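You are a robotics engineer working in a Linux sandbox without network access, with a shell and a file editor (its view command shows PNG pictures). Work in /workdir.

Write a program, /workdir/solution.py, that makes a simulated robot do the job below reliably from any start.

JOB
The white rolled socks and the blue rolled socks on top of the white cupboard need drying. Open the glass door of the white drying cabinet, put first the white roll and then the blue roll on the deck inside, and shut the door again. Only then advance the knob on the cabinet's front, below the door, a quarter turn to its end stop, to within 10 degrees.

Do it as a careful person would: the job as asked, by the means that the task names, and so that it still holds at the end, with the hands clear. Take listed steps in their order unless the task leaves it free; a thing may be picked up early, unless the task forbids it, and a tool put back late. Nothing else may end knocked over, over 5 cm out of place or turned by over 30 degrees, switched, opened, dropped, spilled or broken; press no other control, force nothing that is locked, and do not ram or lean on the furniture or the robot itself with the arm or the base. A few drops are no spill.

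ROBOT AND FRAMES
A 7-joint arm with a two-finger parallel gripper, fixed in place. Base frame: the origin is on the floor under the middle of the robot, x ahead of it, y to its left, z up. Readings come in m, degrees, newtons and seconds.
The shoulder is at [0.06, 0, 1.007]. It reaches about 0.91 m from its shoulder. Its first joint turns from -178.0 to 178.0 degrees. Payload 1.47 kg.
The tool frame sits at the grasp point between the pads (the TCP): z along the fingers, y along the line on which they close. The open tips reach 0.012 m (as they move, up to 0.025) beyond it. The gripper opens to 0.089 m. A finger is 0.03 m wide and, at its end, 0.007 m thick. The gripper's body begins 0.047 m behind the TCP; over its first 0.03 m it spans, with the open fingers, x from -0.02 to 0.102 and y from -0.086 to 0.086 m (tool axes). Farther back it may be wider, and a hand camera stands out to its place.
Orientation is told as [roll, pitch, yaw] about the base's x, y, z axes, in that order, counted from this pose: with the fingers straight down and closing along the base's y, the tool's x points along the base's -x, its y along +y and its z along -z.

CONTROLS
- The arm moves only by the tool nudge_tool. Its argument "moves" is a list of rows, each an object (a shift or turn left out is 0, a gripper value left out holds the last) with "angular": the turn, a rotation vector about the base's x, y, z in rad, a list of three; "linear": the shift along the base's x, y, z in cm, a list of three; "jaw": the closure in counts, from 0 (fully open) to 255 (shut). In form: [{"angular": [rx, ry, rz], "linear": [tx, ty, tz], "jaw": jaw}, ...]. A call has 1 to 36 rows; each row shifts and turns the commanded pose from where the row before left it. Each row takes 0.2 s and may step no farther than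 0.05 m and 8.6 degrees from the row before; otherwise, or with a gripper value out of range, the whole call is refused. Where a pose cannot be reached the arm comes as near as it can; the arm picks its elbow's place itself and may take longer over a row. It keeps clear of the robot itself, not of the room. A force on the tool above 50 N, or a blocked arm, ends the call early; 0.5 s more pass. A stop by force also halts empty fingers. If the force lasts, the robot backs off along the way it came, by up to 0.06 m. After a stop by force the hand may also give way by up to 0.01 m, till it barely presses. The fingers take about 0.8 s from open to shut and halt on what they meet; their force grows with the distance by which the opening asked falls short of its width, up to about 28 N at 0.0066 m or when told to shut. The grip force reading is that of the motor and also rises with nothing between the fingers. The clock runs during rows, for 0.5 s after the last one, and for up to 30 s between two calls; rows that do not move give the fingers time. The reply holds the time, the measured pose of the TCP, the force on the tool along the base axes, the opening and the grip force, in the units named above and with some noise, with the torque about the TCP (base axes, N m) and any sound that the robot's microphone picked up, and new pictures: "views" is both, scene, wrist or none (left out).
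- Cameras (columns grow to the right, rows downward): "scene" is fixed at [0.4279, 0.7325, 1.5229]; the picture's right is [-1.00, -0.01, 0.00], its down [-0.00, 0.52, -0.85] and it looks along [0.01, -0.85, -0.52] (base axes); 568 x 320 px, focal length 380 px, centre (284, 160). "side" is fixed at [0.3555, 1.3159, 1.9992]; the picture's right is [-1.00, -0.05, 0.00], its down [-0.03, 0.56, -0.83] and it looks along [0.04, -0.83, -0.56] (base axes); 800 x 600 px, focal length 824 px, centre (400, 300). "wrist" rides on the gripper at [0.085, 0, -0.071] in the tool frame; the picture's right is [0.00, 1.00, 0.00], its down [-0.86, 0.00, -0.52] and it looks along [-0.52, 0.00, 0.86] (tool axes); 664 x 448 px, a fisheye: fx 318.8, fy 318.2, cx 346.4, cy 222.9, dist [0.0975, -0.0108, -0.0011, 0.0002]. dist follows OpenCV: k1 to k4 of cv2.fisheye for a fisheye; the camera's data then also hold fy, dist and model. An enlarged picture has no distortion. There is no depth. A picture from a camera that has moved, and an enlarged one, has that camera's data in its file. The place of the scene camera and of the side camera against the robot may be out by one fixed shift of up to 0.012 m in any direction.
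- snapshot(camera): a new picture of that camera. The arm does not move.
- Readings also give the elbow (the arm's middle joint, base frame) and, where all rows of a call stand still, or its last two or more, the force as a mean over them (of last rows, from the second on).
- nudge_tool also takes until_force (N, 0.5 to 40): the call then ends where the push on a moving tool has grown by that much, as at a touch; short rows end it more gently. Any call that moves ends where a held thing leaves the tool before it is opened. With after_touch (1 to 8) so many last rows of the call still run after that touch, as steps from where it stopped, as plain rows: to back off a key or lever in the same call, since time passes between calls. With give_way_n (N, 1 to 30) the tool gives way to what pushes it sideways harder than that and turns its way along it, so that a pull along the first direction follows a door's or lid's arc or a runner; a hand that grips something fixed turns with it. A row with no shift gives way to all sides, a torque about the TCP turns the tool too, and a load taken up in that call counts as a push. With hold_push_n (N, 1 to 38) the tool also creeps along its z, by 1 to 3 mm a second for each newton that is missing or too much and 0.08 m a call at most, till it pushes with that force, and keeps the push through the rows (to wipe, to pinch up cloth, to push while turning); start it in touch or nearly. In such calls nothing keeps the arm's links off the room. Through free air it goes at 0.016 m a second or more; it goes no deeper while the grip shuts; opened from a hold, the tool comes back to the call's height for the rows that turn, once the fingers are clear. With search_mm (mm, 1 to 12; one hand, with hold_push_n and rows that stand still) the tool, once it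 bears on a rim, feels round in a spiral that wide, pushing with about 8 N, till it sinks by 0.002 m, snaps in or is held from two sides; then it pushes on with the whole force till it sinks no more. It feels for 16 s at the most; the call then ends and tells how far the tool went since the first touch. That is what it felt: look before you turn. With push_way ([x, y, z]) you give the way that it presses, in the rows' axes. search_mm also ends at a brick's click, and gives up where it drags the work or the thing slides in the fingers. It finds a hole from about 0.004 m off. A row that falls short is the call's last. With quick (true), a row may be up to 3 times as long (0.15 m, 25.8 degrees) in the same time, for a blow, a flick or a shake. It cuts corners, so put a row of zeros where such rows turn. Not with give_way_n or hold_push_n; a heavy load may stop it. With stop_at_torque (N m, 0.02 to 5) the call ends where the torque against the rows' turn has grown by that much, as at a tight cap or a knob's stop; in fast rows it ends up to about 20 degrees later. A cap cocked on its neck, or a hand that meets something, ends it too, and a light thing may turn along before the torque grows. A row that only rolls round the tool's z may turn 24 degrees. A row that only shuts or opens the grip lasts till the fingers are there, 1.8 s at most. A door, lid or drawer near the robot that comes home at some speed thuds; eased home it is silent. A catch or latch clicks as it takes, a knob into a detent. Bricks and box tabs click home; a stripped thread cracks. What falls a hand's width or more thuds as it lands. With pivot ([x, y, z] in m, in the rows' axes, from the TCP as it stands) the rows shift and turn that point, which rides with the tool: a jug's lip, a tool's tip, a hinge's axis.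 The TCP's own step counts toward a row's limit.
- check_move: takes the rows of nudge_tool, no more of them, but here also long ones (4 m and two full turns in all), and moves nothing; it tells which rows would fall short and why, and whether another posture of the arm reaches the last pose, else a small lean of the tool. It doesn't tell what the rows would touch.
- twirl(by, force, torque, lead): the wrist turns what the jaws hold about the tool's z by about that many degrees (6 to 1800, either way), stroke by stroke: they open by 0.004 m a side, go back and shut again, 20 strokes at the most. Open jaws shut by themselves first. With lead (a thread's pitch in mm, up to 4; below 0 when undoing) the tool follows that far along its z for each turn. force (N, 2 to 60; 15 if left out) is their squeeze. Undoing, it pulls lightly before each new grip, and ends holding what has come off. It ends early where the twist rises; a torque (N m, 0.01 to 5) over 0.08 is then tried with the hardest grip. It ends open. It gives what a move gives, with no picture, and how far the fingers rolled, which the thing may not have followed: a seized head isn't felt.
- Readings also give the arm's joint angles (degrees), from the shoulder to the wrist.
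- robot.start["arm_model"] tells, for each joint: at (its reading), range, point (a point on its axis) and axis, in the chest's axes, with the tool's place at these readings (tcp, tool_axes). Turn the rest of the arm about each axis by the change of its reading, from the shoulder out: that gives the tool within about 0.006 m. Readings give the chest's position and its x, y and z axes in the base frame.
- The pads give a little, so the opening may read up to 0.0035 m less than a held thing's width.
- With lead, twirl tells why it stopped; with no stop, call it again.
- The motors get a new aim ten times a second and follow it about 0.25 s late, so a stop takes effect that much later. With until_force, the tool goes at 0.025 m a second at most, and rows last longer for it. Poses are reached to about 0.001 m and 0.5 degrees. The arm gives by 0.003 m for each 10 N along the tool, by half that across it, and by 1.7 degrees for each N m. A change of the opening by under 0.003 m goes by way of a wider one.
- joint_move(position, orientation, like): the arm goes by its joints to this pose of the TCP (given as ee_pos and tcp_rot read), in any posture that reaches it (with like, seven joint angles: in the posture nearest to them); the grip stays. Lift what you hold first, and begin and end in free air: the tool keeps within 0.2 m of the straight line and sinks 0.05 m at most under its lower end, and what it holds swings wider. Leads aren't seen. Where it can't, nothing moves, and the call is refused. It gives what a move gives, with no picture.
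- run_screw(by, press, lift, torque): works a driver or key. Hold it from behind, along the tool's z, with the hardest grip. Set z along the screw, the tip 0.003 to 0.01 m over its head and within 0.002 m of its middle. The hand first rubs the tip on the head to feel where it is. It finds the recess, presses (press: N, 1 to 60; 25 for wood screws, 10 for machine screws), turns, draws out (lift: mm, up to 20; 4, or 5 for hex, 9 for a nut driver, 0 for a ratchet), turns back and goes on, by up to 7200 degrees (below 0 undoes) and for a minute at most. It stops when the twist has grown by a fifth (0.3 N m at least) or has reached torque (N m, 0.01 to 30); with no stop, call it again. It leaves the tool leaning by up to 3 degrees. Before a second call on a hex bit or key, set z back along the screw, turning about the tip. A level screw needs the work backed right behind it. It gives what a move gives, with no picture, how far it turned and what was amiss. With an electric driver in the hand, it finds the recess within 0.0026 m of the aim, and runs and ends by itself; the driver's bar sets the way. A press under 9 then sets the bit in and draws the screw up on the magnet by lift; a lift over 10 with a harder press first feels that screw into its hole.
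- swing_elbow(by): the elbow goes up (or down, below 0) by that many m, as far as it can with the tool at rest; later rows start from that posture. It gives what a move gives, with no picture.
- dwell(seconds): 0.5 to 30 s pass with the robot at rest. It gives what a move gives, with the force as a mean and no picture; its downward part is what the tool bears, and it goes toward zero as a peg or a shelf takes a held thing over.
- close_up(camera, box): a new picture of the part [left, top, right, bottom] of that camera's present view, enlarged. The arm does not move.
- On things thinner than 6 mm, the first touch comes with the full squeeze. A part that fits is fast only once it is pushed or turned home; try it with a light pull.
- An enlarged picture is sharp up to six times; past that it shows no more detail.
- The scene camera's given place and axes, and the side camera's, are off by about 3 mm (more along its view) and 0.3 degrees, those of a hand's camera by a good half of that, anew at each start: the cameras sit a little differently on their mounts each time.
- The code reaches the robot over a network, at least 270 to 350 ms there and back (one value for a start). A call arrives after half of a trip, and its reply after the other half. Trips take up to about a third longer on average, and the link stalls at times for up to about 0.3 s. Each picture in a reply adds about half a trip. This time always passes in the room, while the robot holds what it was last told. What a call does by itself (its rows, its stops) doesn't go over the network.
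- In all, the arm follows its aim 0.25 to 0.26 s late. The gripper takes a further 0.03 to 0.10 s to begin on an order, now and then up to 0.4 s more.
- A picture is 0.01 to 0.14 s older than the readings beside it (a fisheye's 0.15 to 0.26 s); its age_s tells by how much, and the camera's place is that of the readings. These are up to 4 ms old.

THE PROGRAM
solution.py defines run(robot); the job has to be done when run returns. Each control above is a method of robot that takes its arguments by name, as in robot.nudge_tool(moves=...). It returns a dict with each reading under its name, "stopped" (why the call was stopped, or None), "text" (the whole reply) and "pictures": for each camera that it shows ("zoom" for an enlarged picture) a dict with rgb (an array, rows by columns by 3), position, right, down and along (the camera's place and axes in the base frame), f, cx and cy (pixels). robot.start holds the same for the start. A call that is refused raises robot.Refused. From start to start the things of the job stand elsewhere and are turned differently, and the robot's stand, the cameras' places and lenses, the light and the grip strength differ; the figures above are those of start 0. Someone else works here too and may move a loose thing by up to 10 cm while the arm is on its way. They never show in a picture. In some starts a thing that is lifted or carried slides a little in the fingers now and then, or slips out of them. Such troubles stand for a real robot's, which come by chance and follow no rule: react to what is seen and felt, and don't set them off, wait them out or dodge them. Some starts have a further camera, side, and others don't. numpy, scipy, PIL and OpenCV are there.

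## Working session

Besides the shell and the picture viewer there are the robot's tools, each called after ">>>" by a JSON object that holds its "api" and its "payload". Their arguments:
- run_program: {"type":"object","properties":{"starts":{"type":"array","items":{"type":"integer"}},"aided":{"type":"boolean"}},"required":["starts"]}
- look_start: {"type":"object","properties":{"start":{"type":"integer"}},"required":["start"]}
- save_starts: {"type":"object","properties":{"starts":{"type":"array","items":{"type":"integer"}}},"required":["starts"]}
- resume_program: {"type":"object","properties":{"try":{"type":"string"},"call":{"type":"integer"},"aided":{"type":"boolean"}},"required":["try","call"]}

Start 0 reads:
time: 0.0
ee_pos: [0.446, -0.2517, 1.1529]
tcp_rot: [0.0, 0.0, 0.0]
force: [0.1, 0.4, -0.1]
torque: [-0.01, -0.03, 0.01]
gripper_width: 0.0886
grip_force: 0.0
joint angles: [-30.7, -0.9, -2.4, 87.3, 0.0, 93.6, 146.9]
elbow: [0.0984, -0.0263, 1.3002]
chest position: [0.0, 0.0001, 1.0069]
chest axes: [[1.0, -0.0002, 0.0], [0.0002, 1.0, 0.0], [0.0, 0.0, 1.0]]
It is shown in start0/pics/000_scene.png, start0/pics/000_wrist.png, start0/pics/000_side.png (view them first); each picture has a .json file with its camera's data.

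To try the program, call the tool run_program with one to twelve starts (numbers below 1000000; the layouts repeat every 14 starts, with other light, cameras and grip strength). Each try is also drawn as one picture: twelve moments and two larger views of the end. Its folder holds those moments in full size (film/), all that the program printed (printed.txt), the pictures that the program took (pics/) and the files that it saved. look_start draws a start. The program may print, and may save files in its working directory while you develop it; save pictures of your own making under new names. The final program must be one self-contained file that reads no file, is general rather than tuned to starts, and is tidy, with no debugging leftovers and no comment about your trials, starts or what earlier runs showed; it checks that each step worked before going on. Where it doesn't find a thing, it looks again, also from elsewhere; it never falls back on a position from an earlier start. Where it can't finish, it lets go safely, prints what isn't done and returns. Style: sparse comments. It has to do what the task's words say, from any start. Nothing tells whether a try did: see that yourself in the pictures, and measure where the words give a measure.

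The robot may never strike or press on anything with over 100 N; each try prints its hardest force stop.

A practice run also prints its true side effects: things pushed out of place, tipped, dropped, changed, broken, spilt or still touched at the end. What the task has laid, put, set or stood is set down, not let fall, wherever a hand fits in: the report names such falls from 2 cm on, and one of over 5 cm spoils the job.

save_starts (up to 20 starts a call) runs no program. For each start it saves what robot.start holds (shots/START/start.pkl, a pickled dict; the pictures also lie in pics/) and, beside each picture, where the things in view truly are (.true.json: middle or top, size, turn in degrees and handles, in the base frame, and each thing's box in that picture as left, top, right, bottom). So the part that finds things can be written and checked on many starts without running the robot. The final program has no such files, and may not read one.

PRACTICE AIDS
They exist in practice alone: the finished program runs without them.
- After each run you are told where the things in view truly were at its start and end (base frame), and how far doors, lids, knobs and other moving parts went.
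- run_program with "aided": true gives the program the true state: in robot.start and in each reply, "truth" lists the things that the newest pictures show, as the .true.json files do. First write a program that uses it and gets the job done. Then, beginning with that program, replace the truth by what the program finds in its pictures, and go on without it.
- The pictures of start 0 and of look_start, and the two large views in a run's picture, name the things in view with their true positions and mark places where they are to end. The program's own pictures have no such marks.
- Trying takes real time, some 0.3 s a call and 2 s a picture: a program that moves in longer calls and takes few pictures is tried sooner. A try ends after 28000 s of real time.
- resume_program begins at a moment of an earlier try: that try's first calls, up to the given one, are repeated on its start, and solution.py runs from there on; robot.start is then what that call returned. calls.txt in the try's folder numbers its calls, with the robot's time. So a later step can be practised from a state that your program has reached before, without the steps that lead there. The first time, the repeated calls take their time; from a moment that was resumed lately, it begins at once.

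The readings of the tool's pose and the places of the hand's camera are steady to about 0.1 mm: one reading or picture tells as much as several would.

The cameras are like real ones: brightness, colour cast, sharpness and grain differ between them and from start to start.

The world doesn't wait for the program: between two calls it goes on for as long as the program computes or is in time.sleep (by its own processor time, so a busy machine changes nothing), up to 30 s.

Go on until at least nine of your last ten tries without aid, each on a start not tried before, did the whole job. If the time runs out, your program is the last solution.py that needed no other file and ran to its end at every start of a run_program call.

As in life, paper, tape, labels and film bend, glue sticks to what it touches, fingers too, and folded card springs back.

```bash
cd /workdir; ls -laR . | head -50; cat start0/pics/*.json; nproc; free -g; python3 -c "import cv2, scipy, numpy; print(cv2.__version__, scipy.__version__, numpy.__version__)"
```

```text
.:
total 16
drwxr-xr-x  4 agent agent 4096 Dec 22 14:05 .
drwxr-xr-x 22 root  root  4096 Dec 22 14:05 ..
drwxr-xr-x  2 agent agent 4096 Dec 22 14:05 pics
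drwxr-xr-x  3 agent agent 4096 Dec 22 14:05 start0

./pics:
total 8
drwxr-xr-x 2 agent agent 4096 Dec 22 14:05 .
drwxr-xr-x 4 agent agent 4096 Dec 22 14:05 ..

./start0:
total 12
drwxr-xr-x 3 agent agent 4096 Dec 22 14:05 .
drwxr-xr-x 4 agent agent 4096 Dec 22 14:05 ..
drwxr-xr-x 2 agent agent 4096 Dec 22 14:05 pics

./start0/pics:
total 1116
drwxr-xr-x 2 agent agent   4096 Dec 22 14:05 .
drwxr-xr-x 3 agent agent   4096 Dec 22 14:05 ..
-rw-r--r-- 1 agent agent    194 Jan  1  1970 000_scene.json
-rw-r--r-- 1 agent agent 228446 Jan  1  1970 000_scene.png
-rw-r--r-- 1 agent agent    199 Jan  1  1970 000_side.json
-rw-r--r-- 1 agent agent 537439 Jan  1  1970 000_side.png
-rw-r--r-- 1 agent agent    270 Jan  1  1970 000_wrist.json
-rw-r--r-- 1 agent agent 351306 Jan  1  1970 000_wrist.png
{"position": [0.4279, 0.7325, 1.5229], "right": [-1.0, -0.0061, 0.0], "down": [-0.0032, 0.523, -0.8523], "along": [0.0052, -0.8523, -0.523], "f": 379.9, "cx": 284.0, "cy": 160.0, "age_s": 0.048}{"position": [0.3555, 1.3159, 1.9992], "right": [-0.9988, -0.0481, 0.0], "down": [-0.0267, 0.5554, -0.8311], "along": [0.0399, -0.8302, -0.5561], "f": 824.2, "cx": 400.0, "cy": 300.0, "age_s": 0.042}{"position": [0.3612, -0.2513, 1.2239], "right": [0.0004, 1.0, 0.0002], "down": [0.8558, -0.0005, 0.5174], "along": [0.5174, 0.0, -0.8558], "f": 318.8, "cx": 346.4, "cy": 222.9, "fy": 318.2, "dist": [0.0975, -0.0108, -0.0011, 0.0002], "model": "fisheye", "age_s": 0.179}2
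               total        used        free      shared  buff/cache   available
Mem:               3           0           3           0           0           3
Swap:              0           0           0
4.12.0 1.16.1 2.3.5
```

View /workdir/start0/pics/000_scene.png

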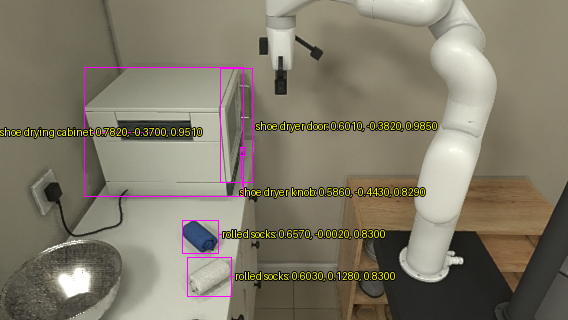

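View /workdir/start0/pics/000_wrist.png

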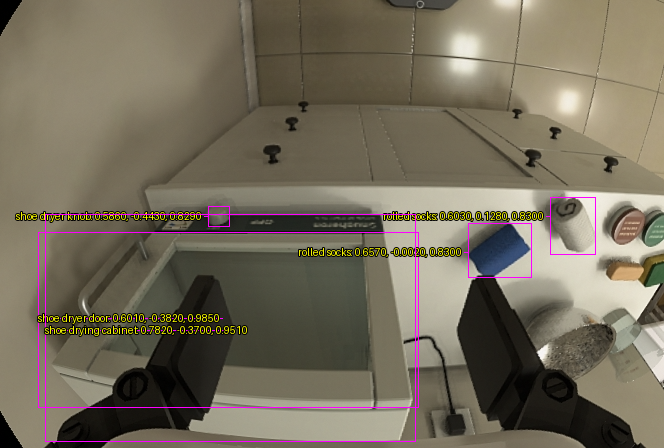

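View /workdir/start0/pics/000_side.png

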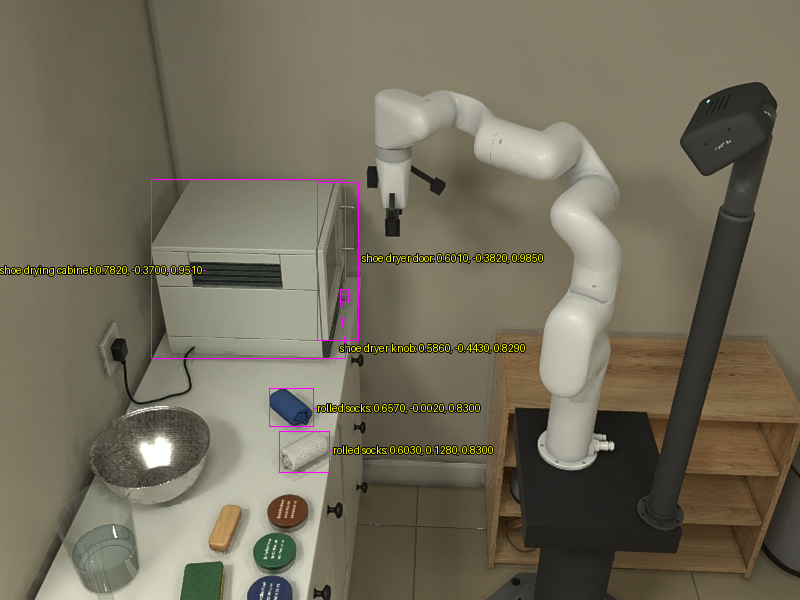

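>>> {"api": "save_starts", "payload": {"starts": [0,1,2,3,4,5,6,7,8,9,10,11,12,13]}}

```text
shots/0: start.pkl, pics/000_scene.true.json, pics/000_wrist.true.json, pics/000_side.true.json
shots/1: start.pkl, pics/000_scene.true.json, pics/000_wrist.true.json, pics/000_side.true.json
shots/2: start.pkl, pics/000_scene.true.json, pics/000_wrist.true.json, pics/000_side.true.json
shots/3: start.pkl, pics/000_scene.true.json, pics/000_wrist.true.json, pics/000_side.true.json
shots/4: start.pkl, pics/000_scene.true.json, pics/000_wrist.true.json, pics/000_side.true.json
shots/5: start.pkl, pics/000_scene.true.json, pics/000_wrist.true.json, pics/000_side.true.json
shots/6: start.pkl, pics/000_scene.true.json, pics/000_wrist.true.json, pics/000_side.true.json
shots/7: start.pkl, pics/000_scene.true.json, pics/000_wrist.true.json, pics/000_side.true.json
shots/8: start.pkl, pics/000_scene.true.json, pics/000_wrist.true.json, pics/000_side.true.json
shots/9: start.pkl, pics/000_scene.true.json, pics/000_wrist.true.json, pics/000_side.true.json
shots/10: start.pkl, pics/000_scene.true.json, pics/000_wrist.true.json, pics/000_side.true.json
shots/11: start.pkl, pics/000_scene.true.json, pics/000_wrist.true.json, pics/000_side.true.json
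shots/12: start.pkl, pics/000_scene.true.json, pics/000_wrist.true.json, pics/000_side.true.json
shots/13: start.pkl, pics/000_scene.true.json, pics/000_wrist.true.json, pics/000_side.true.json
```

```bash
cd /workdir; ls -R shots/0; for f in shots/0/pics/*.true.json; do echo $f; cat $f; echo; done; python3 -c "
import pickle
s=pickle.load(open('shots/0/start.pkl','rb'))
for k,v in s.items():
    if k=='pictures':
        for c,p in v.items(): print(c,{a:(b if a!='rgb' else b.shape) for a,b in p.items()})
    else: print(k,repr(v))
"
```

```text
shots/0:
pics
start.pkl

shots/0/pics:
000_scene.json
000_scene.png
000_scene.true.json
000_side.json
000_side.png
000_side.true.json
000_wrist.json
000_wrist.png
000_wrist.true.json
shots/0/pics/000_scene.true.json
{"time_s": 0.0, "things": [{"name": "shoe dryer door", "centre": [0.601, -0.382, 0.985], "handles": [[0.558, -0.515, 0.985]], "moves": "turns", "axis": [0.0, 0.0, -1.0], "pivot": [0.594, -0.2, 0.98], "now": 0.0, "shut_open": [0.0, 110.0], "box": [220, 68, 252, 182]}, {"name": "rolled socks", "centre": [0.603, 0.128, 0.83], "size": [0.085, 0.07, 0.059], "yaw": 43.0, "tilt": 0, "foot_top_z": [0.8, 0.859], "box": [187, 257, 231, 296]}, {"name": "rolled socks", "centre": [0.657, -0.002, 0.83], "size": [0.085, 0.07, 0.059], "yaw": -45.0, "tilt": 0, "foot_top_z": [0.8, 0.859], "box": [182, 220, 218, 253]}, {"name": "shoe dryer knob", "centre": [0.586, -0.443, 0.829], "handles": [[0.585, -0.443, 0.829]], "moves": "turns", "axis": [1.0, 0.0, 0.0], "pivot": [0.594, -0.443, 0.829], "now": 0.0, "shut_open": [0.0, 90.0], "box": [240, 147, 245, 155]}, {"name": "shoe drying cabinet", "centre": [0.782, -0.37, 0.951], "size": [0.34, 0.376, 0.302], "yaw": -90.0, "tilt": 0, "foot_top_z": [0.8, 1.102], "box": [84, 67, 243, 196]}]}
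shots/0/pics/000_side.true.json
{"time_s": 0.0, "things": [{"name": "shoe dryer door", "centre": [0.601, -0.382, 0.985], "handles": [[0.558, -0.515, 0.985]], "moves": "turns", "axis": [0.0, 0.0, -1.0], "pivot": [0.594, -0.2, 0.98], "now": 0.0, "shut_open": [0.0, 110.0], "box": [317, 182, 358, 340]}, {"name": "rolled socks", "centre": [0.603, 0.128, 0.83], "size": [0.085, 0.07, 0.059], "yaw": 43.0, "tilt": 0, "foot_top_z": [0.8, 0.859], "box": [279, 431, 329, 472]}, {"name": "rolled socks", "centre": [0.657, -0.002, 0.83], "size": [0.085, 0.07, 0.059], "yaw": -45.0, "tilt": 0, "foot_top_z": [0.8, 0.859], "box": [269, 388, 313, 426]}, {"name": "shoe dryer knob", "centre": [0.586, -0.443, 0.829], "handles": [[0.585, -0.443, 0.829]], "moves": "turns", "axis": [1.0, 0.0, 0.0], "pivot": [0.594, -0.443, 0.829], "now": 0.0, "shut_open": [0.0, 90.0], "box": [340, 289, 348, 301]}, {"name": "shoe drying cabinet", "centre": [0.782, -0.37, 0.951], "size": [0.34, 0.376, 0.302], "yaw": -90.0, "tilt": 0, "foot_top_z": [0.8, 1.102], "box": [151, 179, 345, 358]}]}
shots/0/pics/000_wrist.true.json
{"time_s": 0.0, "things": [{"name": "shoe dryer door", "centre": [0.601, -0.382, 0.985], "handles": [[0.558, -0.515, 0.985]], "moves": "turns", "axis": [0.0, 0.0, -1.0], "pivot": [0.594, -0.2, 0.98], "now": 0.0, "shut_open": [0.0, 110.0], "box": [38, 232, 418, 407]}, {"name": "rolled socks", "centre": [0.603, 0.128, 0.83], "size": [0.085, 0.07, 0.059], "yaw": 43.0, "tilt": 0, "foot_top_z": [0.8, 0.859], "box": [550, 197, 595, 254]}, {"name": "rolled socks", "centre": [0.657, -0.002, 0.83], "size": [0.085, 0.07, 0.059], "yaw": -45.0, "tilt": 0, "foot_top_z": [0.8, 0.859], "box": [468, 223, 531, 277]}, {"name": "shoe dryer knob", "centre": [0.586, -0.443, 0.829], "handles": [[0.585, -0.443, 0.829]],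 "moves": "turns", "axis": [1.0, 0.0, 0.0], "pivot": [0.594, -0.443, 0.829], "now": 0.0, "shut_open": [0.0, 90.0], "box": [208, 206, 229, 226]}, {"name": "shoe drying cabinet", "centre": [0.782, -0.37, 0.951], "size": [0.34, 0.376, 0.302], "yaw": -90.0, "tilt": 0, "foot_top_z": [0.8, 1.102], "box": [45, 214, 415, 441]}]}
stopped None
text 'time: 0.0\nee_pos: [0.446, -0.2517, 1.1529]\ntcp_rot: [0.0, 0.0, 0.0]\nforce: [0.1, 0.4, -0.1]\ntorque: [-0.01, -0.03, 0.01]\ngripper_width: 0.0886\ngrip_force: 0.0\njoint angles: [-30.7, -0.9, -2.4, 87.3, 0.0, 93.6, 146.9]\nelbow: [0.0984, -0.0263, 1.3002]\nchest position: [0.0, 0.0001, 1.0069]\nchest axes: [[1.0, -0.0002, 0.0], [0.0002, 1.0, 0.0], [0.0, 0.0, 1.0]]'
time 0.0
ee_pos [0.446, -0.2517, 1.1529]
tcp_rot [0.0, 0.0, 0.0]
force [0.1, 0.4, -0.1]
torque [-0.01, -0.03, 0.01]
gripper_width 0.0886
grip_force 0.0
joint angles [-30.7, -0.9, -2.4, 87.3, 0.0, 93.6, 146.9]
elbow [0.0984, -0.0263, 1.3002]
chest position [0.0, 0.0001, 1.0069]
chest axes [[1.0, -0.0002, 0.0], [0.0002, 1.0, 0.0], [0.0, 0.0, 1.0]]
scene {'position': array([0.4279, 0.7325, 1.5229]), 'right': array([-1.    , -0.0061,  0.    ]), 'down': array([-0.0032,  0.523 , -0.8523]), 'along': array([ 0.0052, -0.8523, -0.523 ]), 'f': 379.9, 'cx': 284.0, 'cy': 160.0, 'age_s': 0.048, 'rgb': (320, 568, 3)}
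wrist {'position': array([ 0.3612, -0.2513,  1.2239]), 'right': array([4.e-04, 1.e+00, 2.e-04]), 'down': array([ 8.558e-01, -5.000e-04,  5.174e-01]), 'along': array([ 0.5174,  0.    , -0.8558]), 'f': 318.8, 'cx': 346.4, 'cy': 222.9, 'fy': 318.2, 'dist': array([ 0.0975, -0.0108, -0.0011,  0.0002]), 'model': 'fisheye', 'age_s': 0.179, 'rgb': (448, 664, 3)}
side {'position': array([0.3555, 1.3159, 1.9992]), 'right': array([-0.9988, -0.0481,  0.    ]), 'down': array([-0.0267,  0.5554, -0.8311]), 'along': array([ 0.0399, -0.8302, -0.5561]), 'f': 824.2, 'cx': 400.0, 'cy': 300.0, 'age_s': 0.042, 'rgb': (600, 800, 3)}
arm_model {'at': [-30.72, -0.88, -2.35, 87.26, -0.04, 93.62, 146.93], 'range': [[-175.0, 175.0], [-116.0, 118.0], [-175.0, 175.0], [-3.0, 181.0], [-175.0, 175.0], [-95.0, 178.0], [-175.0, 175.0]], 'point': [[0.06, 0.0, 0.0], [0.06, 0.0, 0.0], [0.0561, 0.0023, 0.293], [0.1001, -0.0263, 0.2938], [0.3824, -0.2103, 0.3928], [0.3824, -0.2103, 0.3928], [0.4461, -0.2517, 0.2958]], 'axis': [[0.0, 0.0, 1.0], [0.5108, 0.8597, 0.0], [-0.0133, 0.0079, 0.9999], [0.5457, 0.838, 0.0006], [0.8363, -0.5447, 0.0632], [0.5457, 0.838, 0.0], [0.0001, -0.0001, -1.0]], 'slides': [False, False, False, False, False, False, False], 'tcp': [0.4461, -0.2517, 0.146], 'tool_axes': [[-1.0, 0.0001, -0.0001], [0.0001, 1.0, -0.0001], [0.0001, -0.0001, -1.0]]}
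```

```bash
cd /workdir; cat > tab.py <<'E'
import pickle,json,glob,numpy as np
from PIL import Image
for i in range(14):
    s=pickle.load(open(f'shots/{i}/start.pkl','rb'))
    print('---',i,s['ee_pos'],s['tcp_rot'],s['joint angles'],s['chest position'],s['arm_model']['point'][0],list(s['pictures']))
    for c,p in s['pictures'].items(): print('   ',c,p['position'],p['along'],p['f'],p['rgb'].shape)
    seen={}
    for f in glob.glob(f'shots/{i}/pics/*.true.json'):
        for t in json.load(open(f))['things']:
            t.pop('box'); seen[(t['name'],tuple(t['centre']))]=t
    for k in sorted(seen): print('   ',{a:b for a,b in seen[k].items() if a not in('moves','now','tilt')})
E
python3 tab.py
python3 - <<'E'
import pickle,numpy as np
from PIL import Image
for cam,cols in(('scene',3),('wrist',3),('side',3)):
    ims=[Image.open(f'/workdir/shots/{i}/pics/000_{cam}.png').convert('RGB') for i in range(14)]
    w,h=ims[0].size
    for part,rng in enumerate((range(0,6),range(6,14))):
        sub=[ims[i] for i in rng]
        M=Image.new('RGB',(w*cols,h*((len(sub)+cols-1)//cols)))
        for k,im in enumerate(sub): M.paste(im,((k%cols)*w,(k//cols)*h))
        M.save(f'/workdir/m_{cam}{part}.png')
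E
```

```text
--- 0 [0.446, -0.2517, 1.1529] [0.0, 0.0, 0.0] [-30.7, -0.9, -2.4, 87.3, 0.0, 93.6, 146.9] [0.0, 0.0001, 1.0069] [0.06, 0.0, 0.0] ['scene', 'wrist', 'side']
    scene [0.4279 0.7325 1.5229] [ 0.0052 -0.8523 -0.523 ] 379.9 (320, 568, 3)
    wrist [ 0.3612 -0.2513  1.2239] [ 0.5174  0.     -0.8558] 318.8 (448, 664, 3)
    side [0.3555 1.3159 1.9992] [ 0.0399 -0.8302 -0.5561] 824.2 (600, 800, 3)
    {'name': 'rolled socks', 'centre': [0.603, 0.128, 0.83], 'size': [0.085, 0.07, 0.059], 'yaw': 43.0, 'foot_top_z': [0.8, 0.859]}
    {'name': 'rolled socks', 'centre': [0.657, -0.002, 0.83], 'size': [0.085, 0.07, 0.059], 'yaw': -45.0, 'foot_top_z': [0.8, 0.859]}
    {'name': 'shoe dryer door', 'centre': [0.601, -0.382, 0.985], 'handles': [[0.558, -0.515, 0.985]], 'axis': [0.0, 0.0, -1.0], 'pivot': [0.594, -0.2, 0.98], 'shut_open': [0.0, 110.0]}
    {'name': 'shoe dryer knob', 'centre': [0.586, -0.443, 0.829], 'handles': [[0.585, -0.443, 0.829]], 'axis': [1.0, 0.0, 0.0], 'pivot': [0.594, -0.443, 0.829], 'shut_open': [0.0, 90.0]}
    {'name': 'shoe drying cabinet', 'centre': [0.782, -0.37, 0.951], 'size': [0.34, 0.376, 0.302], 'yaw': -90.0, 'foot_top_z': [0.8, 1.102]}
--- 1 [0.1872, 0.3439, 1.2133] [0.0, 0.0, 0.0] [69.5, -14.7, 0.2, 91.0, 0.0, 103.7, -110.3] [0.0, 0.0, 1.007] [0.06, 0.0, 0.0] ['scene', 'wrist', 'side']
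    scene [0.0328 0.7046 1.755 ] [ 0.5668 -0.4044 -0.7178] 375.6 (320, 568, 3)
    wrist [0.1025 0.3446 1.2844] [ 5.17e-01  1.00e-04 -8.56e-01] 318.8 (448, 664, 3)
    side [-0.5848  1.0717  2.0668] [ 0.692  -0.4198 -0.5873] 824.2 (600, 800, 3)Traceback (most recent call last):
  File "/workdir/tab.py", line 10, in <module>
    t.pop('box'); seen[(t['name'],tuple(t['centre']))]=t
    ~~~~~^^^^^^^
KeyError: 'box'
```

```bash
cd /workdir; sed -i "s/t.pop('box');/t.pop('box',None);/" tab.py; python3 tab.py
```

```text
--- 0 [0.446, -0.2517, 1.1529] [0.0, 0.0, 0.0] [-30.7, -0.9, -2.4, 87.3, 0.0, 93.6, 146.9] [0.0, 0.0001, 1.0069] [0.06, 0.0, 0.0] ['scene', 'wrist', 'side']
    scene [0.4279 0.7325 1.5229] [ 0.0052 -0.8523 -0.523 ] 379.9 (320, 568, 3)
    wrist [ 0.3612 -0.2513  1.2239] [ 0.5174  0.     -0.8558] 318.8 (448, 664, 3)
    side [0.3555 1.3159 1.9992] [ 0.0399 -0.8302 -0.5561] 824.2 (600, 800, 3)
    {'name': 'rolled socks', 'centre': [0.603, 0.128, 0.83], 'size': [0.085, 0.07, 0.059], 'yaw': 43.0, 'foot_top_z': [0.8, 0.859]}
    {'name': 'rolled socks', 'centre': [0.657, -0.002, 0.83], 'size': [0.085, 0.07, 0.059], 'yaw': -45.0, 'foot_top_z': [0.8, 0.859]}
    {'name': 'shoe dryer door', 'centre': [0.601, -0.382, 0.985], 'handles': [[0.558, -0.515, 0.985]], 'axis': [0.0, 0.0, -1.0], 'pivot': [0.594, -0.2, 0.98], 'shut_open': [0.0, 110.0]}
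    {'name': 'shoe dryer knob', 'centre': [0.586, -0.443, 0.829], 'handles': [[0.585, -0.443, 0.829]], 'axis': [1.0, 0.0, 0.0], 'pivot': [0.594, -0.443, 0.829], 'shut_open': [0.0, 90.0]}
    {'name': 'shoe drying cabinet', 'centre': [0.782, -0.37, 0.951], 'size': [0.34, 0.376, 0.302], 'yaw': -90.0, 'foot_top_z': [0.8, 1.102]}
--- 1 [0.1872, 0.3439, 1.2133] [0.0, 0.0, 0.0] [69.5, -14.7, 0.2, 91.0, 0.0, 103.7, -110.3] [0.0, 0.0, 1.007] [0.06, 0.0, 0.0] ['scene', 'wrist', 'side']
    scene [0.0328 0.7046 1.755 ] [ 0.5668 -0.4044 -0.7178] 375.6 (320, 568, 3)
    wrist [0.1025 0.3446 1.2844] [ 5.17e-01  1.00e-04 -8.56e-01] 318.8 (448, 664, 3)
    side [-0.5848  1.0717  2.0668] [ 0.692  -0.4198 -0.5873] 824.2 (600, 800, 3)
    {'name': 'rolled socks', 'centre': [0.576, 0.636, 0.83], 'size': [0.085, 0.07, 0.059], 'yaw': 90.0, 'foot_top_z': [0.8, 0.859]}
    {'name': 'rolled socks', 'centre': [0.723, 0.771, 0.83], 'size': [0.085, 0.07, 0.059], 'yaw': -140.0, 'foot_top_z': [0.8, 0.859]}
    {'name': 'shoe dryer door', 'centre': [0.836, 0.296, 0.985], 'handles': [[0.9, 0.172, 0.985]], 'axis': [0.0, 0.0, -1.0], 'pivot': [0.703, 0.42, 0.98], 'shut_open': [0.0, 110.0]}
    {'name': 'shoe dryer knob', 'centre': [0.869, 0.243, 0.829], 'handles': [[0.868, 0.242, 0.829]], 'axis': [0.71, 0.71, 0.0], 'pivot': [0.875, 0.248, 0.829], 'shut_open': [0.0, 90.0]}
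--- 2 [0.2914, 0.1333, 1.1911] [0.0, 0.0, 0.0] [59.3, -36.7, -16.0, 109.8, -9.9, 105.6, -136.3] [-0.0001, -0.0, 1.0069] [0.06, 0.0, 0.0] ['scene', 'wrist', 'side']
    scene [-0.3893  0.958   1.6684] [ 0.6203 -0.6116 -0.4911] 439.6 (320, 568, 3)
    wrist [0.2058 0.1334 1.2621] [ 0.5164  0.0015 -0.8563] 318.8 (448, 664, 3)
    side [-0.9919  1.4741  2.0932] [ 0.6453 -0.5964 -0.4774] 824.2 (600, 800, 3)Traceback (most recent call last):
  File "/workdir/tab.py", line 10, in <module>
    t.pop('box',None); seen[(t['name'],tuple(t['centre']))]=t
                                             ~^^^^^^^^^^
KeyError: 'centre'
```

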